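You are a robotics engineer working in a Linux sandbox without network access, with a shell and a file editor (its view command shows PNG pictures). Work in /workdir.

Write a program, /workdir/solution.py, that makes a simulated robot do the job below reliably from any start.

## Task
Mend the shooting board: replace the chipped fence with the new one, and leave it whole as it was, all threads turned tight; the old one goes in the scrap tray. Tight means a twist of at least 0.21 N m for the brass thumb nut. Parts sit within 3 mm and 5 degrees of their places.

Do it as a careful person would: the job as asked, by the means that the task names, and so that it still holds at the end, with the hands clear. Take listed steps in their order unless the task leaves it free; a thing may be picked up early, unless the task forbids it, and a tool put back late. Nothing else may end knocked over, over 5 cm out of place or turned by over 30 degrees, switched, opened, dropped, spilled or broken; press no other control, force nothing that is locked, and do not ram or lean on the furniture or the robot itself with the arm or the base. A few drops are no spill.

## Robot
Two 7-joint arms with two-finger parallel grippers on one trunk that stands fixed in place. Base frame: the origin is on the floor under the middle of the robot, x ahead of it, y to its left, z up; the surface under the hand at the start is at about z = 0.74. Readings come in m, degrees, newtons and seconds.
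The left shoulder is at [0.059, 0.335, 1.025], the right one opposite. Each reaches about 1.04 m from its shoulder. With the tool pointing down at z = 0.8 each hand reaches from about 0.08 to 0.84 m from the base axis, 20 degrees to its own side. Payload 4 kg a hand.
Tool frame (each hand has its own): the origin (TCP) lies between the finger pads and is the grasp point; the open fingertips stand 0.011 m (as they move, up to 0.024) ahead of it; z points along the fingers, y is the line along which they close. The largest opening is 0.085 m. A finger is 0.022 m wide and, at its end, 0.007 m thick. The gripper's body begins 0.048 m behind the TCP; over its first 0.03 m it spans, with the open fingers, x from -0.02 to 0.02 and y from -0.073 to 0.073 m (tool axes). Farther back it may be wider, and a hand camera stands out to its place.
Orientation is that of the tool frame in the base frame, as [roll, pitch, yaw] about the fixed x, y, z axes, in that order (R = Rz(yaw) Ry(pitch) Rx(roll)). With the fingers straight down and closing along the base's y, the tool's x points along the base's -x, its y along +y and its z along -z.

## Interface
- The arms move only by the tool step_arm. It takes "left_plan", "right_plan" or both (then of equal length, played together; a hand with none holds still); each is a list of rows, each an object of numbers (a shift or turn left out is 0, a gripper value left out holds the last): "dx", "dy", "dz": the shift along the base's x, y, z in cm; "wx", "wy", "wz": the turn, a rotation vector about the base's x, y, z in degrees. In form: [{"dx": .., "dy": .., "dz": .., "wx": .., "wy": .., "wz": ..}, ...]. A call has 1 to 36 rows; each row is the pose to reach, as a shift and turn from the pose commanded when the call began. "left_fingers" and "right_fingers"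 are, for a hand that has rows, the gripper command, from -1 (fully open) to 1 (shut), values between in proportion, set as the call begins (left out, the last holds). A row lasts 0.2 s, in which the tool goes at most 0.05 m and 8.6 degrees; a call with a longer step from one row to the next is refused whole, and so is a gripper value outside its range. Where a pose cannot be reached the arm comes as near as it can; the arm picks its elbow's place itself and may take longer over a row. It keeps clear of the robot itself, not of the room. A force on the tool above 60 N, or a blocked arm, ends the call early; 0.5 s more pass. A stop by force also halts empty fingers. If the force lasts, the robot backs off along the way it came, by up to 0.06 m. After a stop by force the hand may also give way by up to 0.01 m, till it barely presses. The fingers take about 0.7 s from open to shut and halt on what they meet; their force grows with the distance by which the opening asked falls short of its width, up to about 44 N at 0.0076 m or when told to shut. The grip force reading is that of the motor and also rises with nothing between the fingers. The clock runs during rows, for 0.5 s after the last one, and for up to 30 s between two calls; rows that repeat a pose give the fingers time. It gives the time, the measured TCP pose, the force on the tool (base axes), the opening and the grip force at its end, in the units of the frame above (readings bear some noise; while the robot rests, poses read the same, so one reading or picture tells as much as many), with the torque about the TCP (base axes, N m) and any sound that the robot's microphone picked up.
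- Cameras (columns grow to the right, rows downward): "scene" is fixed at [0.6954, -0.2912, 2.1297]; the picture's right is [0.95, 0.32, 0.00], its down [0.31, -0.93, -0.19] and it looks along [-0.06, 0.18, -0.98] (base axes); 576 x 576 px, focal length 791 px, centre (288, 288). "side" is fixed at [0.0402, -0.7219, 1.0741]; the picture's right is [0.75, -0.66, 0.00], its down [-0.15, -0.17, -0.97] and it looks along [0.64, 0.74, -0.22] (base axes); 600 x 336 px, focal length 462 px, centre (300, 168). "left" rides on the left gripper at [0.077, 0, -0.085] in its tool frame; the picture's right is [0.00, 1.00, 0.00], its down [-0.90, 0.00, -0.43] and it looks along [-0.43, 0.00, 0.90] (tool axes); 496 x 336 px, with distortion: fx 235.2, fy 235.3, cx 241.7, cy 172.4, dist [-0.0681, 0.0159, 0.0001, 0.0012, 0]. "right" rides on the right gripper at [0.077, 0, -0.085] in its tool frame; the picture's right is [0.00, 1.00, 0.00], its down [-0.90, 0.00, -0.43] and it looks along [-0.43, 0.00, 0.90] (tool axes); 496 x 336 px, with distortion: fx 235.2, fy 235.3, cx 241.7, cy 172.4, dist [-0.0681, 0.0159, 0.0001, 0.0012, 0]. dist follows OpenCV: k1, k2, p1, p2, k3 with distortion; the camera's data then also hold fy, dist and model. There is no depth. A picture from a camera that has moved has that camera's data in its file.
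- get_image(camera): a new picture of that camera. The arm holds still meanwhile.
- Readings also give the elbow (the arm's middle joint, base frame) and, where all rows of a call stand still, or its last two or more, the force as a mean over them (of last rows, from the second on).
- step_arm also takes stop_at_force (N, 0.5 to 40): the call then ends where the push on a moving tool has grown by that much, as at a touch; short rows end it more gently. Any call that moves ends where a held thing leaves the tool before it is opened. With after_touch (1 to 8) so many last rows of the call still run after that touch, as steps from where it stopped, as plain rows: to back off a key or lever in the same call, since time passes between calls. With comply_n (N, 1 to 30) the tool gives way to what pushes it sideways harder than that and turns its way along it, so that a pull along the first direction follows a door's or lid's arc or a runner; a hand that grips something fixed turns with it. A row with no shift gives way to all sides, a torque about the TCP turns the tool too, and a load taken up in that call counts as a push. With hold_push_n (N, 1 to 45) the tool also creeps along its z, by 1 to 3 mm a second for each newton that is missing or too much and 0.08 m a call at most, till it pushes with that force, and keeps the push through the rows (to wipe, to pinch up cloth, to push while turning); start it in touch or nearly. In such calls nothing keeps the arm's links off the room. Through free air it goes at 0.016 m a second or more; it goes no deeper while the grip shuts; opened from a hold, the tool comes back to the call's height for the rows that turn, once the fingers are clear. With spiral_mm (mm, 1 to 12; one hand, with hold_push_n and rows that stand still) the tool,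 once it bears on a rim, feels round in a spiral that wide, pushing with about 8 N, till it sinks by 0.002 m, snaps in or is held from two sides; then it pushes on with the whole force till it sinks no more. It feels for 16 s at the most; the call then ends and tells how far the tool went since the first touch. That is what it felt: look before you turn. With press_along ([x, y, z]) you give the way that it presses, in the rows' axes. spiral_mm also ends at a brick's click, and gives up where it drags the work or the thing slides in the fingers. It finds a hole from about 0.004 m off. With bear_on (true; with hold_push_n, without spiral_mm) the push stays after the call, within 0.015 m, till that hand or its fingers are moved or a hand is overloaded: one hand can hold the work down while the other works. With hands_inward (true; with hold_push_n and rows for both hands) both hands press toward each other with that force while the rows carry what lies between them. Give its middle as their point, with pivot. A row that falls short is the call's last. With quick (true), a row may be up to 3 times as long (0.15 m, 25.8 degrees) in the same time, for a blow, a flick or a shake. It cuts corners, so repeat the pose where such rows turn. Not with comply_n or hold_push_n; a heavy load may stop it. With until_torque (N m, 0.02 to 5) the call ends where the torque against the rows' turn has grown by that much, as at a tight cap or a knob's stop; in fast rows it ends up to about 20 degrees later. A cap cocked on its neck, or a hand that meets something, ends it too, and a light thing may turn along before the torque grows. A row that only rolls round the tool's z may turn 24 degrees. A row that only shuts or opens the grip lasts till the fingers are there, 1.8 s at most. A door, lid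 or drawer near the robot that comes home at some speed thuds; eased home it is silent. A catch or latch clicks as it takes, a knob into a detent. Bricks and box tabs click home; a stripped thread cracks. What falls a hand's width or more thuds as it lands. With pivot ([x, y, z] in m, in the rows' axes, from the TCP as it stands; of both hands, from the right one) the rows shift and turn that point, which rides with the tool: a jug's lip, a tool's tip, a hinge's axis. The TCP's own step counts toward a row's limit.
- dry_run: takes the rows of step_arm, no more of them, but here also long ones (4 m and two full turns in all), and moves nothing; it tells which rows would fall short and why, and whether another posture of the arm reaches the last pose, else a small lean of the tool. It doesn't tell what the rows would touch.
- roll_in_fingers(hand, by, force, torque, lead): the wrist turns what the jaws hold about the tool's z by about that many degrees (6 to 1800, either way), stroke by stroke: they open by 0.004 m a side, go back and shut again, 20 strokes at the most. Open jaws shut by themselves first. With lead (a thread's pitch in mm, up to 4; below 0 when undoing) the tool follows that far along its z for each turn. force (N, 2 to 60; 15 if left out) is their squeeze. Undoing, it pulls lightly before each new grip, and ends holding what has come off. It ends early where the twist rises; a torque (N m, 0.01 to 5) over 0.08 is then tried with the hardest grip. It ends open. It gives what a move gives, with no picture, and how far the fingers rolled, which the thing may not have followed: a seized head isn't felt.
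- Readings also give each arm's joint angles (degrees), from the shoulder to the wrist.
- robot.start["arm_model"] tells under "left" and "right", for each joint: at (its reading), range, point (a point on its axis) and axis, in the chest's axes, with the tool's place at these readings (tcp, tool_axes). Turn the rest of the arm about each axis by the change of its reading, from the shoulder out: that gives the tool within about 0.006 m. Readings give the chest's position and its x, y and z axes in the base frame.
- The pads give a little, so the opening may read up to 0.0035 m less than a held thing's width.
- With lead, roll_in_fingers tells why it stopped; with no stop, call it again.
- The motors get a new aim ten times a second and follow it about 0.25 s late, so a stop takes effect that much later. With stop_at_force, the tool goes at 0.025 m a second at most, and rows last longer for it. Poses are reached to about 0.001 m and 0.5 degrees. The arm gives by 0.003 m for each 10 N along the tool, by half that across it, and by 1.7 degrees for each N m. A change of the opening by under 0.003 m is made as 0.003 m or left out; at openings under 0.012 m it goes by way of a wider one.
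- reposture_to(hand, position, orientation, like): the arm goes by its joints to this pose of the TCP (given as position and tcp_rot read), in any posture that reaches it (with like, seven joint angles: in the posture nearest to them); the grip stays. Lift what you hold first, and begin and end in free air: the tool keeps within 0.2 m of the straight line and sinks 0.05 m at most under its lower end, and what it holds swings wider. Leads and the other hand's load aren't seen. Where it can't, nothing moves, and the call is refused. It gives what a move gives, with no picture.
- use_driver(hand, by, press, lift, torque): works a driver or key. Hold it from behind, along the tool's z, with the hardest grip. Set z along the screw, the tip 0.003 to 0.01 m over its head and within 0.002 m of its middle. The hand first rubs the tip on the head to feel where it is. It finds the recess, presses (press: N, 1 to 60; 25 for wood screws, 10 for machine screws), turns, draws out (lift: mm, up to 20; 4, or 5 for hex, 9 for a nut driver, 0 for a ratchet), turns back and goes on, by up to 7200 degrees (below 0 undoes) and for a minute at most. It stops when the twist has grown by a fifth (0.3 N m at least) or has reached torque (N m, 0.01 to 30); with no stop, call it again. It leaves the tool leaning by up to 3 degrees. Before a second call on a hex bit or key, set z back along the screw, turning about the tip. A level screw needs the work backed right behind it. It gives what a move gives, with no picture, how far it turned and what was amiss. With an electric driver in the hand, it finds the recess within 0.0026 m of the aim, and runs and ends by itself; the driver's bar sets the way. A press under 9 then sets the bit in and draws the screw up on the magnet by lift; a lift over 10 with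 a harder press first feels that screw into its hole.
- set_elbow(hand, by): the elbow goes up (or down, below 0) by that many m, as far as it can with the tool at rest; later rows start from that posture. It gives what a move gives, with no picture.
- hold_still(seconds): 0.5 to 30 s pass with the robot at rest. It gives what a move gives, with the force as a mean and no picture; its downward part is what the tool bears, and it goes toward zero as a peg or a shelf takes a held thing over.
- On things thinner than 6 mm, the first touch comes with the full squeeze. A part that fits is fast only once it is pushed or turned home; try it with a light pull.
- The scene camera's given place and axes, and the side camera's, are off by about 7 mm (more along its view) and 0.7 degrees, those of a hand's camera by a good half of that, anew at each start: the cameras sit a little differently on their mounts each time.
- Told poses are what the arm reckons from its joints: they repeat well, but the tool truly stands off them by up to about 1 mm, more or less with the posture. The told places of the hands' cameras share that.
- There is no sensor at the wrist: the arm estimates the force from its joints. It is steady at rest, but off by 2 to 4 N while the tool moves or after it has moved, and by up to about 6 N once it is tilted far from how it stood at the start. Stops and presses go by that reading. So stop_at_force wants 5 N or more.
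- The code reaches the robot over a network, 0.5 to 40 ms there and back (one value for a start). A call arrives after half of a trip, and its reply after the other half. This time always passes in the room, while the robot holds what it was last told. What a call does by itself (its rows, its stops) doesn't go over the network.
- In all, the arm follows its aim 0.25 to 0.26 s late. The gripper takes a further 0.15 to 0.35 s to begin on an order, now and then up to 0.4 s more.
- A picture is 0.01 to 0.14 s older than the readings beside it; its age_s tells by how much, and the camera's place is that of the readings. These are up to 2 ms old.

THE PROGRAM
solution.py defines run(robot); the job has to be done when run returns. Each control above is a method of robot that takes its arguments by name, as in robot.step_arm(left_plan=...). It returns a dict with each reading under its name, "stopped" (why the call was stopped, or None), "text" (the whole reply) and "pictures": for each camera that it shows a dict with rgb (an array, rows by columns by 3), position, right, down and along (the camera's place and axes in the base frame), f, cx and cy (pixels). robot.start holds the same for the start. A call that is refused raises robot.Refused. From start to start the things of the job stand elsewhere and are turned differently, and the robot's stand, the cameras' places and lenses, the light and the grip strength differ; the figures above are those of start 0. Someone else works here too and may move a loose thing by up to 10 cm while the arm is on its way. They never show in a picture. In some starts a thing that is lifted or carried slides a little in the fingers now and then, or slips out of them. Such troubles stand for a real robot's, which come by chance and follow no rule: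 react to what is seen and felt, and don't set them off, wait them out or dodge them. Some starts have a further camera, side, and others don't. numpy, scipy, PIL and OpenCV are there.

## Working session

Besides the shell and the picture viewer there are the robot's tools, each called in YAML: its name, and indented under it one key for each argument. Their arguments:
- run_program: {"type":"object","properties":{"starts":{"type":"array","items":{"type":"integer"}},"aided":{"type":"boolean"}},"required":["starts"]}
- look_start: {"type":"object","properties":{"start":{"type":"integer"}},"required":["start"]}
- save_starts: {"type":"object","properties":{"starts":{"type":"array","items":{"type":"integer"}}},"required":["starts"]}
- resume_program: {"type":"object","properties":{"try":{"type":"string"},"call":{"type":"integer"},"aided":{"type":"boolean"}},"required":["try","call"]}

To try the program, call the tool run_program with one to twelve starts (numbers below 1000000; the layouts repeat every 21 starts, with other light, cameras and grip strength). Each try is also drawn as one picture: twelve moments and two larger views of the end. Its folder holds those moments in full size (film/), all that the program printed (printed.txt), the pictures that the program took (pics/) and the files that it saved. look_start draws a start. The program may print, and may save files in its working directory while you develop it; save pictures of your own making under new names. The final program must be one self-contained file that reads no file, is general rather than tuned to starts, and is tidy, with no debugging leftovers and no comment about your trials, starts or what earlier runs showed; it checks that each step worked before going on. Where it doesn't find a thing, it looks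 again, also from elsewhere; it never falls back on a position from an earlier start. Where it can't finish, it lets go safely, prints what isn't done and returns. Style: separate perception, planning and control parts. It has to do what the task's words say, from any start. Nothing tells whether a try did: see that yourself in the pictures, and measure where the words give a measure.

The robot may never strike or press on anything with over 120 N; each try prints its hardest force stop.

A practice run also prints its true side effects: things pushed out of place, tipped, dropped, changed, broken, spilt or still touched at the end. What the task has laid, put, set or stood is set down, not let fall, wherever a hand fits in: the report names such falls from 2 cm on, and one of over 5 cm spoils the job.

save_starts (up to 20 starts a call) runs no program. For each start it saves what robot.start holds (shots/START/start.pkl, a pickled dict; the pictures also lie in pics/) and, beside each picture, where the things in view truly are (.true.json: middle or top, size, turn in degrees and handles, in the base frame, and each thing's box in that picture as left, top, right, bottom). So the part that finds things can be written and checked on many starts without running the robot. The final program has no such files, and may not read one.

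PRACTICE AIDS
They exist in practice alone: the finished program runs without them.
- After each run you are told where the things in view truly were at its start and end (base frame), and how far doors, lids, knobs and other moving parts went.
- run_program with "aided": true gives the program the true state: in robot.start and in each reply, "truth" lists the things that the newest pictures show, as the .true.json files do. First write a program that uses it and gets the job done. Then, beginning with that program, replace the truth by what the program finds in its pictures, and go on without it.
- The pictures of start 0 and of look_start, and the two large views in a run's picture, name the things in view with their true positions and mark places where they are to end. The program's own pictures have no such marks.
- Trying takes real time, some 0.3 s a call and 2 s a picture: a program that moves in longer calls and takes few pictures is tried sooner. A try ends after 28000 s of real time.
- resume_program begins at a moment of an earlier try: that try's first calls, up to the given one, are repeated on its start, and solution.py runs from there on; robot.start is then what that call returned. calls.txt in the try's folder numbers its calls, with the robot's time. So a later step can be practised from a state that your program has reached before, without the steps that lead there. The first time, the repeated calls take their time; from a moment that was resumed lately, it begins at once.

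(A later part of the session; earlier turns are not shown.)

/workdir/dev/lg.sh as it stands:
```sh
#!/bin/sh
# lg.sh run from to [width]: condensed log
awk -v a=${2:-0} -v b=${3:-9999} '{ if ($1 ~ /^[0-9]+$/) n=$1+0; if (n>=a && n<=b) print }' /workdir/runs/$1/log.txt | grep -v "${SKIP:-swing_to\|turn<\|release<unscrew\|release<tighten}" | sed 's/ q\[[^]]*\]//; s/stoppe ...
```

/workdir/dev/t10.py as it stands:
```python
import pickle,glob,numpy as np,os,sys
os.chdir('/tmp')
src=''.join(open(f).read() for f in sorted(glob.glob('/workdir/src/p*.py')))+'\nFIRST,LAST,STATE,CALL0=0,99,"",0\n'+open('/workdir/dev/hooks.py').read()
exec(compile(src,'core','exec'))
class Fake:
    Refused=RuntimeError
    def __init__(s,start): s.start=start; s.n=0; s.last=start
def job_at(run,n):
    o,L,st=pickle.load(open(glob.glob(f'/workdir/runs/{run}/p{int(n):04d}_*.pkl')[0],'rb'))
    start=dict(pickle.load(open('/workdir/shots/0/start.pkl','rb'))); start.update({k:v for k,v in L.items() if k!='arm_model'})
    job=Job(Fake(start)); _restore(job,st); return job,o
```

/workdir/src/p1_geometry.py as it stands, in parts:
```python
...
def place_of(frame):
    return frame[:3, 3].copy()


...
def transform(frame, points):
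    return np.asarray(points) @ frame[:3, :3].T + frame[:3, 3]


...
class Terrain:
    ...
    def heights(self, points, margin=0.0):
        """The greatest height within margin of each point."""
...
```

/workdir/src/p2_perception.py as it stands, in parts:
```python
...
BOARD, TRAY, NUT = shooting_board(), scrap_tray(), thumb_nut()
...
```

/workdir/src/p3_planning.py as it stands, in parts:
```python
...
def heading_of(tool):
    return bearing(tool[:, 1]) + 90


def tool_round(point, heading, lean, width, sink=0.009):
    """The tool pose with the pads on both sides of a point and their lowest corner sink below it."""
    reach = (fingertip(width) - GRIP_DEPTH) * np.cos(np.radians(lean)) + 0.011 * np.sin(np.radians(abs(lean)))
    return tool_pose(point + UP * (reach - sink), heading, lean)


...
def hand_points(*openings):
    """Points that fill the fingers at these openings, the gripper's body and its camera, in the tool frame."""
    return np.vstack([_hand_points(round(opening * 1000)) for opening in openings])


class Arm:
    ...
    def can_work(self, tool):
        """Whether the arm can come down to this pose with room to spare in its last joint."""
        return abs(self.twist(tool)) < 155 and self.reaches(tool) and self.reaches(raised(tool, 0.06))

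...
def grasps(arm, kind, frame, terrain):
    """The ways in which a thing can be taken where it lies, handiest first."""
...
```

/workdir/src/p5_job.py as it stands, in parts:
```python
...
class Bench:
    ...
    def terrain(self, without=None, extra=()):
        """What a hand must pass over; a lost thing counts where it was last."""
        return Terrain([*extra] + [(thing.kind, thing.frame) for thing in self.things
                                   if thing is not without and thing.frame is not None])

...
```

```bash
cd /workdir && SKIP=zzzz dev/lg.sh 021_start13 385 440 200
```

```text
 385 642s r set_fingers<release<tighten n1 p[720.4,-34.8,844.1] h-41 e[-0.3,0.0,0.2,-0.3,-0.2,-0.4] F[-2.9,1.3,-0.4] Tz0.03 o40.7/0  
 386 646s r swing_to<tighten<fit_nut n7 p[721.6,-34.8,843.1] h89 e[-2.1,6.9,-0.8,-0.0,-0.1,-0.2] F[-1.0,0.3,1.8] Tz-0.06 o40.7/0  
 387 647s r set_fingers<grip<swing_to n1 p[720.8,-34.8,843.0] h89 e[-2.9,6.9,-0.9,0.0,0.0,-0.1] F[-3.1,0.0,1.6] Tz-0.08 o29.2/35  
 388 651s r turn<tighten<fit_nut n17 p[721.1,-35.3,842.3] h-42 e[0.4,-0.5,-1.1,-0.2,-0.1,-0.6] F[-3.2,-5.9,-0.3] Tz0.09 o29.2/34  
 389 652s r set_fingers<release<tighten n1 p[721.1,-35.5,842.3] h-42 e[0.2,-0.4,-1.1,-0.2,-0.1,-0.7] F[-3.0,1.2,-0.5] Tz0.08 o40.0/0  
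 390 655s r swing_to<tighten<fit_nut n7 p[721.7,-34.6,843.1] h89 e[-2.3,7.4,-0.3,0.1,0.2,-0.0] F[-2.2,2.2,0.8] Tz-0.01 o40.0/0  
 391 656s r set_fingers<grip<swing_to n1 p[721.0,-34.8,843.0] h89 e[-3.0,7.2,-0.4,0.1,0.3,-0.0] F[-4.5,0.4,0.7] Tz-0.04 o29.6/34  
 392 660s r turn<tighten<fit_nut n17 p[721.2,-35.7,842.2] h-42 e[0.3,-0.6,-0.8,-0.2,0.1,-0.6] F[-2.6,-8.1,0.9] Tz0.21 o29.6/35  
 393 662s r set_fingers<release<tighten n1 p[721.2,-35.8,842.1] h-42 e[0.1,-0.3,-0.9,-0.2,0.1,-0.7] F[-1.9,-0.3,0.0] Tz0.17 o40.3/0  
 394 665s r swing_to<tighten<fit_nut n7 p[722.3,-34.9,843.3] h89 e[-1.8,7.4,0.3,-0.1,0.0,-0.3] F[-2.3,0.6,0.0] Tz0.01 o40.3/0  
 395 666s r set_fingers<grip<swing_to n1 p[721.0,-35.2,843.0] h89 e[-3.1,7.1,0.0,-0.1,0.2,-0.2] F[-4.7,-0.2,1.1] Tz0.06 o30.0/35  
 396 670s r turn<tighten<fit_nut n17 p[720.7,-35.2,842.6] h-42 e[-0.4,0.3,0.1,-0.3,-0.1,-0.8] F[-3.3,-5.7,1.0] Tz0.14 o30.0/34  
 397 672s r set_fingers<release<tighten n1 p[720.7,-35.3,842.6] h-42 e[-0.2,0.0,0.1,-0.3,-0.1,-0.9] F[-2.1,1.3,0.2] Tz0.14 o40.7/0  
 398 675s r swing_to<tighten<fit_nut n7 p[721.8,-35.4,842.3] h89 e[-2.1,6.8,-0.2,0.1,-0.2,-0.0] F[-2.7,-1.0,-0.1] Tz-0.12 o40.7/0  
 399 676s r set_fingers<grip<swing_to n1 p[720.8,-34.3,842.1] h89 e[0.0,0.0,0.0,0.0,0.0,0.0] F[-3.9,0.4,0.4] Tz-0.08 o29.2/35  
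 400 680s r turn<tighten<fit_nut n17 p[725.5,-35.5,841.3] h-41 e[-3.4,2.5,-0.3,0.0,0.8,0.1] F[-10.8,1.9,0.2] Tz0.09 o29.2/35  
 401 682s r set_fingers<release<tighten n1 p[725.6,-35.5,841.4] h-41 e[-1.2,1.0,-0.2,-0.0,0.7,-0.0] F[-1.5,2.0,0.3] Tz0.05 o40.0/0  
 402 685s r swing_to<tighten<fit_nut n7 p[725.3,-42.5,842.6] h89 e[3.4,-1.8,0.5,-0.0,-0.3,-0.1] F[-1.8,1.2,1.3] Tz-0.15 o40.0/0  
 403 686s r set_fingers<grip<swing_to n1 p[724.3,-43.6,841.9] h89 e[2.4,-2.9,-0.2,-0.0,-0.2,-0.1] F[-2.4,0.0,1.1] Tz-0.09 o29.6/35  
 404 690s r turn<tighten<fit_nut n17 p[718.8,-29.8,841.5] h-40 e[-0.0,4.0,-0.1,0.4,0.6,0.4] F[-5.7,7.0,0.6] Tz0.36 o29.2/35  
 405 692s r set_fingers<release<tighten n1 p[718.8,-29.8,841.5] h-40 e[-0.0,1.6,-0.1,0.4,0.6,0.4] F[-2.7,1.2,0.3] Tz0.3 o40.3/0  
 406 695s r swing_to<tighten<fit_nut n7 p[725.3,-43.0,841.6] h89 e[3.4,-4.7,-0.0,-0.0,-0.2,-0.1] F[-1.8,-0.3,0.6] Tz-0.09 o40.3/0  
 407 696s r set_fingers<grip<swing_to n1 p[724.7,-43.3,841.7] h89 e[2.8,-5.0,0.1,-0.0,-0.1,-0.0] F[-4.4,-0.2,0.1] Tz-0.11 o30.0/34  
 408 700s r turn<tighten<fit_nut n17 p[718.5,-29.6,841.3] h-40 e[-0.3,1.8,0.1,0.5,0.5,0.2] F[-5.2,7.6,-0.3] Tz0.16 o30.0/35  
 409 702s r set_fingers<release<tighten n1 p[718.5,-29.6,841.3] h-41 e[-0.1,0.7,0.1,0.5,0.5,0.1] F[-2.4,0.5,-0.4] Tz0.17 o40.0/0  
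 410 705s r swing_to<tighten<fit_nut n7 p[724.5,-42.9,840.6] h89 e[2.8,-5.7,-0.6,-0.0,-0.2,0.0] F[-3.1,1.2,-0.6] Tz-0.06 o40.0/0  
 411 706s r set_fingers<grip<swing_to n1 p[724.5,-43.5,841.2] h89 e[2.8,-6.3,0.0,-0.0,-0.2,0.0] F[-3.3,0.2,1.2] Tz-0.08 o29.6/35  
 412 710s r turn<tighten<fit_nut n17 p[718.4,-29.5,840.7] h-40 e[-0.2,0.8,-0.0,0.4,0.6,0.5] F[-5.9,7.9,0.1] Tz0.23 o29.6/34  
 413 712s r set_fingers<release<tighten n1 p[718.3,-29.4,840.7] h-40 e[-0.2,0.4,-0.0,0.3,0.5,0.5] F[-2.8,1.0,0.1] Tz0.19 o40.7/0  
 414 715s r swing_to<tighten<fit_nut n7 p[725.1,-43.0,841.0] h89 e[3.5,-6.3,0.3,-0.0,-0.3,-0.0] F[-1.2,0.2,0.6] Tz-0.09 o40.7/0  
 415 716s r set_fingers<grip<swing_to n1 p[724.6,-43.1,841.2] h89 e[3.0,-6.4,0.5,-0.0,-0.2,0.0] F[-2.8,-0.8,0.1] Tz-0.03 o28.9/35  
 416 720s r turn<tighten<fit_nut n17 p[718.6,-30.0,840.4] h-40 e[0.1,-0.2,0.1,0.5,0.7,0.1] F[-7.1,7.3,1.1] Tz0.15 o28.9/35  
 417 722s r set_fingers<release<tighten n1 p[718.7,-29.9,840.5] h-40 e[0.1,0.0,0.2,0.6,0.7,0.1] F[-2.1,1.6,0.1] Tz0.1 o40.3/0  
 418 724s r swing_to<tighten<fit_nut n7 p[724.9,-42.8,839.7] h90 e[3.2,-6.0,-0.6,0.1,-0.1,0.1] F[-1.3,1.1,1.1] Tz-0.01 o40.3/0  
 419 726s r set_fingers<grip<swing_to n1 p[724.9,-43.8,839.9] h90 e[3.2,-7.0,-0.4,0.1,-0.0,0.1] F[-2.7,0.2,1.4] Tz0.0 o30.0/35  
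 420 730s r turn<tighten<fit_nut n17 p[718.4,-29.7,839.3] h-40 e[-0.2,0.2,-0.5,0.4,0.7,0.3] F[-7.3,6.6,0.0] Tz0.34 o29.6/34  
 421 731s r set_fingers<release<tighten n1 p[718.5,-29.7,839.4] h-40 e[0.0,0.1,-0.4,0.4,0.7,0.2] F[-2.6,0.8,0.0] Tz0.33 o40.7/0  
 422 734s r swing_to<tighten<fit_nut n7 p[725.0,-43.1,839.3] h90 e[3.4,-6.5,-0.5,-0.1,-0.2,0.2] F[-2.0,-0.4,0.3] Tz-0.06 o40.7/0  
 423 735s r set_fingers<grip<swing_to n1 p[724.5,-44.0,839.5] h89 e[2.9,-7.4,-0.3,-0.1,-0.1,-0.2] F[-3.7,0.2,2.0] Tz-0.09 o30.0/34  
 424 739s r turn<tighten<fit_nut n17 p[718.1,-29.2,838.9] h-40 e[-0.4,0.6,-0.5,0.5,0.7,0.4] F[-8.0,6.8,-1.0] Tz0.12 o30.0/35  
 425 741s r set_fingers<release<tighten n1 p[718.1,-29.1,839.1] h-40 e[-0.1,0.3,-0.3,0.5,0.7,0.4] F[-2.9,1.1,-1.1] Tz0.1 o40.7/0  
 426 744s r swing_to<tighten<fit_nut n7 p[725.1,-43.5,839.1] h89 e[0.0,0.0,0.0,0.0,0.0,0.0] F[-2.2,-0.6,0.2] Tz-0.07 o40.7/0  
 427 745s r set_fingers<release<swing_to n1 p[725.2,-43.8,839.4] h89 e[0.1,-0.3,0.3,-0.1,0.0,-0.1] F[-2.0,-0.7,0.1] Tz-0.05 o40.7/0  
 428 746s r move<back_off<swing_to n4 p[725.0,-51.1,868.1] h89 e[0.1,0.2,0.0,-0.1,0.0,-0.1] F[-1.2,-0.4,1.1] Tz-0.03 o40.7/0  
!!!! Trouble('the fingers did not close on the nut')
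==== screw on and tighten the far nut at call 428 t=746 real=734
 429 748s r travel<find<reach_round n10 p[712.1,-35.7,893.6] h24 e[-0.3,0.5,0.7,0.1,0.0,-0.1] F[-1.3,1.2,-1.3] Tz-0.05 o55.9/0  
 430 PIC right new[674,-34,784]/91/0 bar[674,-35,803]/-90/0 nut[634,34,780]/38/0 nut[724,-34,819]/-45/0 chi[645,297,758]/-90/0 board[643,34,781]/-89/0 tray[645,297,756]/-90/0
       fit see_board board s0.93 c0.99/0.00 m[644.8,34.6,756.7] y0.7 t0 d[3.4,-3.3,0.7,0.2,0.1,0.8]
 431 750s r travel<reach_down<reach_round n2 p[722.3,-36.2,868.4] h24 e[0.3,0.0,-0.3,-0.2,0.0,-0.0] F[-2.0,0.6,1.4] Tz-0.09 o42.9/0  
 432 752s r move<reach_down<reach_round n7 p[722.0,-36.2,839.0] h24 e[-0.0,0.0,-0.6,-0.2,0.0,-0.0] F[-1.8,0.8,-1.1] Tz0.06 o42.9/0  
 433 754s r swing_to<tighten<fit_nut n4 p[725.0,-37.8,839.3] h89 e[-0.7,0.9,-0.3,-0.0,-0.2,0.2] F[-2.2,1.0,0.3] Tz-0.02 o42.9/0  
 434 755s r set_fingers<grip<swing_to n1 p[724.7,-38.4,839.6] h89 e[-1.0,0.3,-0.0,-0.0,-0.1,0.2] F[-3.5,0.1,0.1] Tz0.01 o28.9/36  
 435 759s r turn<tighten<fit_nut n15 p[721.8,-33.8,839.0] h-25 e[-0.2,-1.0,-0.2,0.1,0.3,-0.2] F[-4.2,-0.7,-0.3] Tz-0.01 o28.9/35  
 436 760s r turn<tighten<fit_nut n1 p[721.9,-33.6,839.0] h-29 e[-0.1,-0.5,-0.2,0.1,0.3,-0.4] F[-4.7,-0.7,-0.6] Tz0.08 o28.9/36  
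 437 760s r turn<tighten<fit_nut n1 p[721.9,-33.4,839.0] h-33 e[-0.3,-0.5,-0.2,0.2,0.3,-0.3] F[-5.7,-1.1,0.3] Tz0.2 o28.9/35  
 438 761s r turn<tighten<fit_nut n1 p[722.2,-33.1,839.0] h-37 e[-0.1,-0.5,-0.2,0.2,0.2,-0.2] F[-5.7,-1.6,0.7] Tz0.12 o28.9/35  
 439 762s r turn<tighten<fit_nut n1 p[722.4,-33.0,839.0] h-41 e[-0.1,-0.6,-0.2,0.2,0.2,-0.1] F[-5.3,-0.7,-0.4] Tz0.17 o28.9/35  
 440 763s r set_fingers<release<tighten n1 p[723.1,-31.8,838.5] h-41 e[0.6,0.6,-0.7,0.2,0.2,-0.1] F[-2.7,2.2,0.7] Tz0.06 o40.3/0  
```

```bash
cd /workdir && grep -E "^ *(36[0-9]|37[0-9]|386|390|394|398|402|406) " runs/021_start13/log.txt | grep "swing_to<tight" | grep -v "set_f" | cut -c1-220; for s in 2 6 7 8 11 12 13 14 15 16 19 20; do echo $s $(grep " r swing_to<" runs/021_start$s/log.txt | sed 's/.* e\[\([^]]*\)\].*/\1/' | awk -F, '{d=sqrt($1*$1+$2*$2); if(d>m)m=d; if(d>3)n++} END {print m, n+0}'); done
```

```text
 370 605s r swing_to<tighten<fit_nut n7 p[721.5,-35.7,845.8] h89 e[0.3,1.8,0.1,-0.3,-0.1,-0.1] F[-2.8,0.2,0.7] Tz-0.08 o40.7/0 q[12,67,-24,32,9,75,66]  
 374 615s r swing_to<tighten<fit_nut n7 p[721.5,-34.8,844.6] h89 e[-1.1,5.2,-0.7,-0.2,-0.1,-0.1] F[-1.2,1.1,-0.1] Tz0.0 o40.7/0 q[7,71,-49,32,33,78,58]  
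 378 625s r swing_to<tighten<fit_nut n7 p[721.6,-34.7,845.3] h89 e[-1.6,6.5,0.5,0.1,-0.1,-0.2] F[-1.6,0.9,0.9] Tz-0.11 o40.0/0 q[7,71,-49,32,33,77,58]  
 386 646s r swing_to<tighten<fit_nut n7 p[721.6,-34.8,843.1] h89 e[-2.1,6.9,-0.8,-0.0,-0.1,-0.2] F[-1.0,0.3,1.8] Tz-0.06 o40.7/0 q[6,73,-55,33,39,78,57]  
 390 655s r swing_to<tighten<fit_nut n7 p[721.7,-34.6,843.1] h89 e[-2.3,7.4,-0.3,0.1,0.2,-0.0] F[-2.2,2.2,0.8] Tz-0.01 o40.0/0 q[6,74,-60,31,44,80,56]  
 394 665s r swing_to<tighten<fit_nut n7 p[722.3,-34.9,843.3] h89 e[-1.8,7.4,0.3,-0.1,0.0,-0.3] F[-2.3,0.6,0.0] Tz0.01 o40.3/0 q[6,73,-59,32,43,79,56]  
 398 675s r swing_to<tighten<fit_nut n7 p[721.8,-35.4,842.3] h89 e[-2.1,6.8,-0.2,0.1,-0.2,-0.0] F[-2.7,-1.0,-0.1] Tz-0.12 o40.7/0 q[6,73,-59,33,43,79,56]  
 402 685s r swing_to<tighten<fit_nut n7 p[725.3,-42.5,842.6] h89 e[3.4,-1.8,0.5,-0.0,-0.3,-0.1] F[-1.8,1.2,1.3] Tz-0.15 o40.0/0 q[5,74,-60,32,44,79,57]  
 406 695s r swing_to<tighten<fit_nut n7 p[725.3,-43.0,841.6] h89 e[3.4,-4.7,-0.0,-0.0,-0.2,-0.1] F[-1.8,-0.3,0.6] Tz-0.09 o40.3/0 q[5,74,-61,32,45,80,56]  
2 2.31948 0
6 3.5171 3
7 2.97321 0
8 4.25441 12
11 3.18277 1
12 4.30116 14
13 7.74919 13
14 2.59615 0
15 2.01246 0
16 4.60977 27
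19 3.08707 2
20 2.77308 0
```

```bash
cd /workdir && SKIP=zzzz dev/lg.sh 021_start13 352 380 200; grep -E "^ *(386|388)\b" runs/021_start13/calls.txt | cut -c1-600
```

```text
 352 585s r move<line_up<slide_on n2 p[716.4,-35.5,854.6] h24 e[-0.3,-0.9,0.1,-0.1,0.0,-0.1] F[-0.4,2.2,-1.4] Tz-0.01 o29.6/34  
 353 PIC right new[670,-34,784]/90/0 bar[670,-35,803]/-90/0 nut[631,35,780]/38/0 nut[719,-35,835]/30/1 chi[645,297,758]/-90/0 board[640,35,781]/-90/0 tray[645,297,756]/-90/0
       fit see_load nut s0.94 c1.00/0.00 m[720.4,-34.4,834.5] y24.4 t0 d[0.0,0.2,0.1,-0.0,0.0,0.0]
       fit see_board board s0.88 c1.00/0.00 m[640.9,36.9,756.5] y-0.0 t0 d[-0.2,0.2,0.5,0.1,0.0,0.0]
 354 586s r move<line_up<slide_on n2 p[717.5,-34.1,854.0] h24 e[0.3,-0.6,0.2,-0.2,0.2,-0.4] F[-1.5,0.5,-0.8] Tz0.0 o29.6/35  
 355 PIC right new[670,-34,784]/90/0 bar[670,-35,803]/-90/0 nut[631,35,780]/38/0 nut[720,-33,834]/30/1 chi[645,297,758]/-90/0 board[640,35,781]/-90/0 tray[645,297,756]/-90/0
       fit see_load nut s0.96 c1.00/0.00 m[721.5,-33.3,833.6] y24.4 t0 d[-0.0,-0.3,-0.3,0.0,-0.0,0.0]
       fit see_board board s0.85 c1.00/0.00 m[641.2,36.8,756.3] y-0.0 t0 d[0.4,-0.2,0.3,0.1,0.0,-0.0]
 356 587s r ease_down<slide_on<start_thread n1 p[717.6,-34.3,852.8] h24 e[0.4,-0.8,0.5,-0.2,0.2,-0.4] F[-2.0,1.5,-0.5] Tz-0.06 o29.6/36  
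 357 587s r ease_down<slide_on<start_thread n1 p[717.6,-34.4,851.3] h24 e[0.4,-0.9,0.5,-0.2,0.2,-0.4] F[-2.5,1.6,0.4] Tz0.01 o29.6/35  
 358 589s r ease_down<slide_on<start_thread n1 p[717.7,-34.6,850.3] h24 e[0.5,-1.1,1.0,-0.3,0.1,-0.4] F[-1.3,-0.9,2.8] Tz0.08 o29.6/35  
 359 589s r ease_down<slide_on<start_thread n1 p[717.7,-34.6,850.2] h24 e[0.5,-1.1,2.4,-0.3,0.1,-0.4] F[-1.3,-1.6,4.4] Tz0.08 o29.6/35  
 360 591s r feel_round<slide_on<start_thread n5 p[717.5,-34.8,849.9] h24 e[1.1,-1.4,2.4,-0.3,-0.3,-0.4] F[0.1,-1.9,4.5] Tz0.02 o29.6/34  
 361 592s r feel_round<slide_on<start_thread n5 p[717.4,-35.6,846.0] h24 e[-0.6,-2.8,-1.5,-0.2,0.2,-0.1] F[-2.7,-3.3,-1.2] Tz0.01 o29.6/35  
 362 593s r ease_down<slide_on<start_thread n1 p[717.4,-35.6,846.0] h24 e[0.0,0.0,0.0,-0.1,0.1,-0.1] F[-2.7,-3.2,0.4] Tz0.0 o29.6/35  
 363 594s r ease_down<slide_on<start_thread n1 p[717.5,-35.6,845.9] h24 e[0.1,0.0,1.4,-0.2,0.2,-0.2] F[-4.7,-3.8,3.1] Tz-0.01 o29.6/35  
 364 595s r ease_down<slide_on<start_thread n1 p[717.5,-35.6,845.9] h24 e[0.1,0.0,1.9,-0.2,0.2,-0.2] F[-4.2,-3.7,2.7] Tz-0.01 o29.6/35  
 365 596s r move<start_thread<fit_nut n2 p[717.5,-35.6,846.0] h24 e[0.1,0.0,1.1,-0.1,0.3,-0.2] F[-3.9,-3.5,1.3] Tz0.01 o29.6/35  
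 366 598s r start_thread<fit_nut<<lambda> n9 p[718.1,-32.9,845.6] h-41 e[-0.9,-1.5,0.9,-0.3,0.3,-0.4] F[-5.5,-4.3,2.9] Tz0.11 o29.6/34  
 367 599s r move<comes_up<start_thread n4 p[718.3,-32.8,845.7] h-41 e[-0.7,-1.4,-3.9,-0.4,0.5,-0.6] F[-5.6,-5.6,-3.1] Tz0.1 o29.6/35  
 368 600s r move<comes_up<start_thread n2 p[718.3,-32.8,845.7] h-41 e[-0.7,-1.4,1.0,-0.3,0.5,-0.6] F[-7.4,-6.4,3.1] Tz0.1 o29.6/35  
 369 602s r set_fingers<release<start_thread n1 p[718.2,-32.7,845.6] h-41 e[-0.8,-1.3,0.9,-0.4,0.5,-0.6] F[-2.7,0.8,-0.5] Tz0.14 o40.7/0  
 370 605s r swing_to<tighten<fit_nut n7 p[721.5,-35.7,845.8] h89 e[0.3,1.8,0.1,-0.3,-0.1,-0.1] F[-2.8,0.2,0.7] Tz-0.08 o40.7/0  
 371 607s r set_fingers<grip<swing_to n1 p[720.9,-34.5,846.1] h89 e[-0.3,3.0,0.4,-0.3,0.0,-0.2] F[-4.9,0.3,0.9] Tz-0.13 o29.6/35  
 372 610s r turn<tighten<fit_nut n17 p[720.5,-34.9,845.1] h-41 e[2.4,-4.2,-0.2,-0.3,-0.0,-0.7] F[-1.8,-5.0,1.8] Tz0.15 o29.6/35  
 373 612s r set_fingers<release<tighten n1 p[720.5,-35.0,844.9] h-42 e[1.0,-1.8,-0.4,-0.3,-0.0,-0.9] F[-2.0,1.5,-0.4] Tz0.12 o40.7/0  
 374 615s r swing_to<tighten<fit_nut n7 p[721.5,-34.8,844.6] h89 e[-1.1,5.2,-0.7,-0.2,-0.1,-0.1] F[-1.2,1.1,-0.1] Tz0.0 o40.7/0  
 375 616s r set_fingers<grip<swing_to n1 p[721.0,-34.8,844.6] h89 e[-1.6,5.2,-0.7,-0.2,0.0,-0.1] F[-2.9,0.7,0.3] Tz0.0 o28.9/35  
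 376 620s r turn<tighten<fit_nut n17 p[720.5,-35.2,843.9] h-41 e[1.0,-2.0,-0.9,-0.2,-0.1,-0.6] F[-2.0,-6.2,-1.4] Tz0.25 o28.9/35  
 377 622s r set_fingers<release<tighten n1 p[720.5,-35.4,843.9] h-42 e[0.4,-1.0,-0.9,-0.2,-0.1,-0.7] F[-2.2,1.7,-1.5] Tz0.25 o40.0/0  
 378 625s r swing_to<tighten<fit_nut n7 p[721.6,-34.7,845.3] h89 e[-1.6,6.5,0.5,0.1,-0.1,-0.2] F[-1.6,0.9,0.9] Tz-0.11 o40.0/0  
 379 626s r set_fingers<grip<swing_to n1 p[720.9,-34.4,845.3] h89 e[-2.3,6.8,0.5,0.1,0.1,-0.1] F[-5.5,1.3,1.5] Tz-0.09 o29.6/35  
 380 630s r turn<tighten<fit_nut n17 p[721.4,-35.4,844.4] h-42 e[1.3,-1.0,0.0,-0.5,-0.1,-0.6] F[-2.0,-5.7,0.5] Tz0.19 o29.6/35  
386 645.6 s step_arm
388 650.6 s step_arm
```

```bash
cd /workdir && grep -E " r (swing_to|turn)<" runs/021_start16/log.txt | sed -n '12,50p' | cut -c1-190; ls runs/021_start13 | grep -v "^p0\|^state" ; ls runs/021_start13/pics | head -5
```

```text
  40 115s r turn<unscrew<take_off n30 p[670.6,-184.8,841.5] h134 e[0.2,-0.2,-0.2,-0.1,-0.4,0.2] F[3.4,-2.9,-0.6] Tz-0.03 o28.9/42 q[25,54,27,60,-24,69,134]  
  42 121s r swing_to<unscrew<take_off n13 p[668.7,-182.2,841.3] h254 e[-1.8,2.5,-0.4,-0.0,-0.1,-0.0] F[0.2,-0.1,-0.6] Tz0.0 o39.9/0 q[39,67,71,61,-61,85,-88]  
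  44 128s r turn<unscrew<take_off n30 p[670.6,-184.5,842.5] h134 e[0.1,0.2,-0.1,0.1,-0.4,0.3] F[5.2,-4.3,-1.3] Tz-0.09 o28.9/43 q[26,55,29,61,-25,69,135]  
  46 134s r swing_to<unscrew<take_off n12 p[668.5,-182.1,842.1] h254 e[-2.1,2.5,-0.5,-0.1,-0.1,-0.3] F[0.6,0.7,0.8] Tz0.04 o39.9/0 q[39,67,71,61,-61,85,-88]  
  48 142s r turn<unscrew<take_off n30 p[670.6,-184.6,843.4] h134 e[0.0,-0.0,-0.0,-0.0,-0.3,0.2] F[3.2,-3.2,-0.2] Tz0.1 o28.9/43 q[27,55,32,60,-27,70,136]  
  50 149s r swing_to<unscrew<take_off n13 p[669.2,-182.5,843.3] h254 e[-1.4,2.1,-0.1,-0.1,-0.1,-0.1] F[0.3,-0.1,0.3] Tz-0.06 o39.9/0 q[39,68,73,61,-63,86,-88]  
  52 156s r turn<unscrew<take_off n30 p[670.5,-184.7,844.0] h134 e[-0.1,-0.1,-0.2,0.1,-0.2,0.2] F[4.0,-2.0,-0.3] Tz0.17 o28.9/43 q[27,55,34,60,-29,70,137]  
  54 162s r swing_to<unscrew<take_off n13 p[669.1,-181.8,843.9] h254 e[-1.4,2.9,-0.3,-0.2,0.1,0.2] F[0.5,-0.7,0.2] Tz-0.07 o39.9/0 q[39,68,74,61,-63,87,-88]  
  56 167s r turn<unscrew<take_off n15 p[669.2,-183.6,843.9] h14 e[-1.3,1.1,-0.3,-0.4,-0.1,0.1] F[1.8,-2.2,-0.6] Tz0.03 o28.9/43 q[36,62,58,61,-50,79,27]  
  73 187s r swing_to<unscrew<take_off n4 p[765.5,-179.3,838.5] h-58 e[-1.1,-0.5,-0.2,-0.1,-0.3,-0.1] F[-0.1,0.7,-0.9] Tz0.03 o42.9/0 q[33,75,75,34,-57,85,-58]  
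  75 192s r turn<unscrew<take_off n18 p[768.9,-190.5,839.5] h82 e[0.7,-4.0,0.4,-0.1,-0.2,-0.0] F[0.9,-3.7,1.0] Tz0.02 o30.0/42 q[15,70,46,32,-58,86,90]  
  77 197s r swing_to<unscrew<take_off n8 p[766.3,-179.6,838.6] h-58 e[-0.7,1.7,-0.5,-0.2,-0.0,0.0] F[0.1,0.3,-0.3] Tz-0.02 o40.7/0 q[32,75,75,33,-56,86,-58]  
  79 203s r turn<unscrew<take_off n18 p[769.2,-190.0,839.8] h82 e[0.6,-1.1,0.2,-0.4,-0.1,0.2] F[1.9,-4.4,-1.2] Tz0.12 o29.3/43 q[15,70,48,31,-59,86,90]  
  81 207s r swing_to<unscrew<take_off n8 p[766.8,-179.0,840.0] h-58 e[-0.6,2.9,0.4,-0.1,0.0,0.1] F[-0.9,-1.0,-1.4] Tz-0.07 o40.3/0 q[32,76,77,32,-58,87,-58]  
  83 212s r turn<unscrew<take_off n18 p[769.2,-189.4,840.6] h82 e[0.2,0.2,0.5,-0.3,-0.1,0.0] F[1.8,-4.0,0.5] Tz-0.07 o29.6/42 q[15,70,48,32,-59,87,90]  
  85 217s r swing_to<unscrew<take_off n7 p[766.0,-179.5,839.8] h-58 e[-1.5,2.3,-0.3,-0.0,-0.1,-0.3] F[0.4,0.0,-0.7] Tz0.13 o40.7/0 q[33,76,76,33,-58,86,-58]  
  87 223s r turn<unscrew<take_off n18 p[769.2,-189.3,840.8] h82 e[0.1,0.2,0.2,-0.4,-0.2,0.1] F[2.8,-4.1,-0.7] Tz-0.01 o30.0/43 q[15,70,48,32,-59,86,90]  
  89 228s r swing_to<unscrew<take_off n7 p[766.3,-179.2,840.0] h-58 e[-1.3,2.6,-0.6,0.0,-0.2,0.1] F[0.0,-0.4,-0.5] Tz-0.06 o40.7/0 q[33,76,77,33,-59,86,-58]  
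  91 233s r turn<unscrew<take_off n18 p[769.3,-189.5,841.1] h82 e[0.1,-0.1,0.0,-0.1,-0.2,0.1] F[1.4,-4.0,-1.1] Tz0.07 o29.3/42 q[15,70,48,32,-59,86,90]  
  93 237s r swing_to<unscrew<take_off n8 p[766.3,-179.3,840.6] h-58 e[-1.3,2.5,-0.5,-0.1,0.0,-0.2] F[0.0,-0.4,0.1] Tz0.0 o40.3/0 q[32,76,77,32,-58,87,-58]  
  95 243s r turn<unscrew<take_off n18 p[769.3,-189.4,841.6] h82 e[0.1,0.0,0.0,-0.3,-0.1,-0.0] F[1.4,-5.0,-0.2] Tz0.14 o29.6/43 q[15,70,49,31,-60,87,90]  
  97 247s r swing_to<unscrew<take_off n7 p[765.8,-179.1,841.9] h-58 e[-1.9,2.7,0.3,-0.5,0.0,0.0] F[1.0,-0.8,-0.9] Tz-0.13 o40.7/0 q[32,76,76,32,-58,87,-58]  
  99 253s r turn<unscrew<take_off n18 p[769.3,-189.9,843.3] h82 e[0.0,-0.5,1.2,-0.2,-0.2,-0.2] F[1.4,-3.7,2.3] Tz-0.14 o30.0/42 q[16,70,51,31,-62,87,90]  
 101 258s r swing_to<unscrew<take_off n8 p[766.3,-178.6,842.4] h-58 e[-1.4,3.5,0.3,0.0,0.0,-0.1] F[0.5,-1.1,-0.9] Tz0.1 o40.7/0 q[32,76,79,32,-60,87,-58]  
 103 263s r turn<unscrew<take_off n18 p[769.2,-189.7,843.1] h82 e[-0.1,0.0,0.6,-0.2,-0.2,-0.0] F[0.5,-4.5,0.1] Tz0.0 o29.3/42 q[16,70,52,32,-63,88,90]  
 105 268s r swing_to<unscrew<take_off n7 p[765.9,-179.1,842.8] h-58 e[-1.7,3.0,0.3,-0.2,-0.0,-0.0] F[-0.6,-1.3,0.1] Tz0.13 o40.3/0 q[33,76,79,32,-60,87,-58]  
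 107 273s r turn<unscrew<take_off n18 p[769.3,-189.5,843.7] h82 e[0.1,0.2,0.7,-0.2,-0.2,-0.0] F[1.6,-5.5,1.0] Tz-0.03 o29.6/43 q[16,70,51,31,-62,88,90]  
 109 278s r swing_to<unscrew<take_off n7 p[766.4,-178.8,843.4] h-58 e[-1.3,3.2,0.4,-0.2,-0.0,-0.0] F[-1.2,0.3,0.4] Tz-0.08 o40.7/0 q[32,76,78,32,-60,87,-58]  
 111 283s r turn<unscrew<take_off n18 p[769.4,-189.5,844.4] h82 e[0.1,0.1,0.9,-0.3,-0.1,-0.1] F[2.2,-3.7,0.9] Tz0.17 o30.0/43 q[16,70,51,31,-62,88,90]  
 113 288s r swing_to<unscrew<take_off n7 p[766.0,-178.5,843.0] h-58 e[-1.7,3.4,-0.5,-0.4,0.1,-0.1] F[0.2,-1.0,-1.5] Tz0.06 o40.7/0 q[32,76,78,32,-60,87,-58]  
 115 293s r turn<unscrew<take_off n18 p[769.4,-189.4,844.0] h82 e[0.0,0.1,0.0,-0.3,-0.1,0.1] F[1.6,-5.0,-0.2] Tz0.01 o29.3/43 q[16,71,51,31,-62,88,90]  
 117 298s r swing_to<unscrew<take_off n7 p[765.8,-179.0,844.0] h-58 e[-2.0,2.8,0.0,-0.3,-0.1,-0.2] F[0.7,-1.3,-1.7] Tz0.01 o40.3/0 q[33,76,79,32,-60,87,-58]  
 119 303s r turn<unscrew<take_off n18 p[769.3,-189.5,845.0] h82 e[-0.1,-0.0,0.5,-0.0,-0.3,-0.1] F[3.0,-4.5,0.0] Tz-0.12 o29.6/43 q[16,70,52,32,-63,88,91]  
 121 309s r swing_to<unscrew<take_off n8 p[766.0,-179.6,844.7] h-58 e[-1.7,2.3,0.2,-0.1,-0.3,-0.1] F[-0.5,-0.3,-0.3] Tz0.05 o40.7/0 q[33,76,81,33,-62,87,-57]  
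 123 314s r turn<unscrew<take_off n18 p[769.4,-189.5,845.6] h82 e[0.1,-0.0,0.6,-0.4,-0.1,0.0] F[2.9,-3.6,0.2] Tz0.05 o30.0/43 q[16,71,54,31,-65,89,90]  
 125 319s r swing_to<unscrew<take_off n8 p[766.5,-178.9,845.2] h-58 e[-1.3,3.0,0.2,0.1,-0.1,-0.1] F[-0.7,-1.1,-0.2] Tz0.07 o40.7/0 q[32,76,80,32,-61,88,-58]  
 127 324s r turn<unscrew<take_off n18 p[769.4,-189.2,846.2] h82 e[0.0,0.3,0.7,-0.2,-0.4,-0.1] F[4.9,-5.0,0.5] Tz0.05 o29.3/43 q[16,71,54,32,-65,88,91]  
 129 329s r swing_to<unscrew<take_off n7 p[766.4,-180.2,844.7] h-58 e[-1.4,1.5,-0.8,-0.2,-0.1,0.2] F[0.2,-0.1,-0.5] Tz-0.03 o40.3/0 q[33,76,79,33,-61,87,-57]  
 131 335s r turn<unscrew<take_off n18 p[769.2,-189.9,846.8] h82 e[-0.2,-0.6,0.9,0.1,-0.2,0.1] F[3.2,-4.2,-0.2] Tz0.13 o29.6/43 q[16,71,55,32,-66,89,91]  
calls.txt
film
film.png
log.txt
pics
printed.txt
solution.py
000_left.json
000_left.png
000_right.json
000_right.png
000_scene.json
```

```bash
cd /workdir && cat > dev/t30.py <<'EOF'
exec(open('/workdir/dev/t10.py').read())
import time
job,o=job_at('021_start15',66)
b=job.bench; nut=b.nuts[0]; R=job.right
print(place_of(nut.frame), place_of(b.old.frame), nut.lost)
t=time.time(); G=list(R.grasps(nut)); print(len(G),time.time()-t)
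for g in G[:10]: print(round(heading_of(g.tool)),g.lean,g.opening,place_of(g.tool).round(4))
T=b.terrain(nut)
for h in (-90,-87,90,93):
  for lean in (0,15,-20):
    tool=tool_round(transform(nut.frame,NUT.middle),h,lean,NUT.width,0.009)
    P=transform(tool,hand_points(0.0298+0.008,NUT.width)); r=T.heights(P,0.0015)-P[:,2]; i=r.argmax()
    print(h,lean,R.arm.can_work(tool),r[i].round(4),hand_points(0.0298+0.008,NUT.width)[i].round(4),P[i].round(4))
EOF
python3 dev/t30.py
```

```text
[ 0.56821732 -0.00263292  0.77230357] [ 0.61971844 -0.03450338  0.77206829] False
0 0.4973268508911133
-90 0 True -0.0025 [-0.011   0.0145  0.0238] [0.5537 0.0084 0.7748]
-90 15 True 0.0158 [0.011  0.0145 0.0238] [ 0.5537 -0.0153  0.7805]
-90 -20 True 0.0072 [0.011  0.0145 0.0086] [ 0.5537 -0.0155  0.7891]
-87 0 True 0.0214 [0.011  0.0145 0.0238] [ 0.5543 -0.0144  0.7748]
-87 15 True 0.0158 [0.011  0.0145 0.0238] [ 0.5544 -0.016   0.7805]
-87 -20 True 0.0134 [0.011  0.027  0.0153] [ 0.5418 -0.0146  0.7828]
90 0 True -0.0025 [-0.011   0.0145  0.0238] [ 0.5827 -0.0136  0.7748]
90 15 True 0.0068 [-0.011   0.0145  0.0086] [ 0.5827 -0.0152  0.7895]
90 -20 True 0.0139 [-0.011   0.0145  0.0238] [ 0.5827 -0.0156  0.7823]
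93 0 True 0.0214 [-0.011  -0.0225  0.0238] [ 0.5463 -0.0148  0.7748]
93 15 True 0.0141 [-0.011  -0.0225  0.0162] [ 0.5463 -0.0144  0.7821]
93 -20 True 0.0139 [-0.011   0.0145  0.0238] [ 0.5834 -0.0149  0.7823]
```

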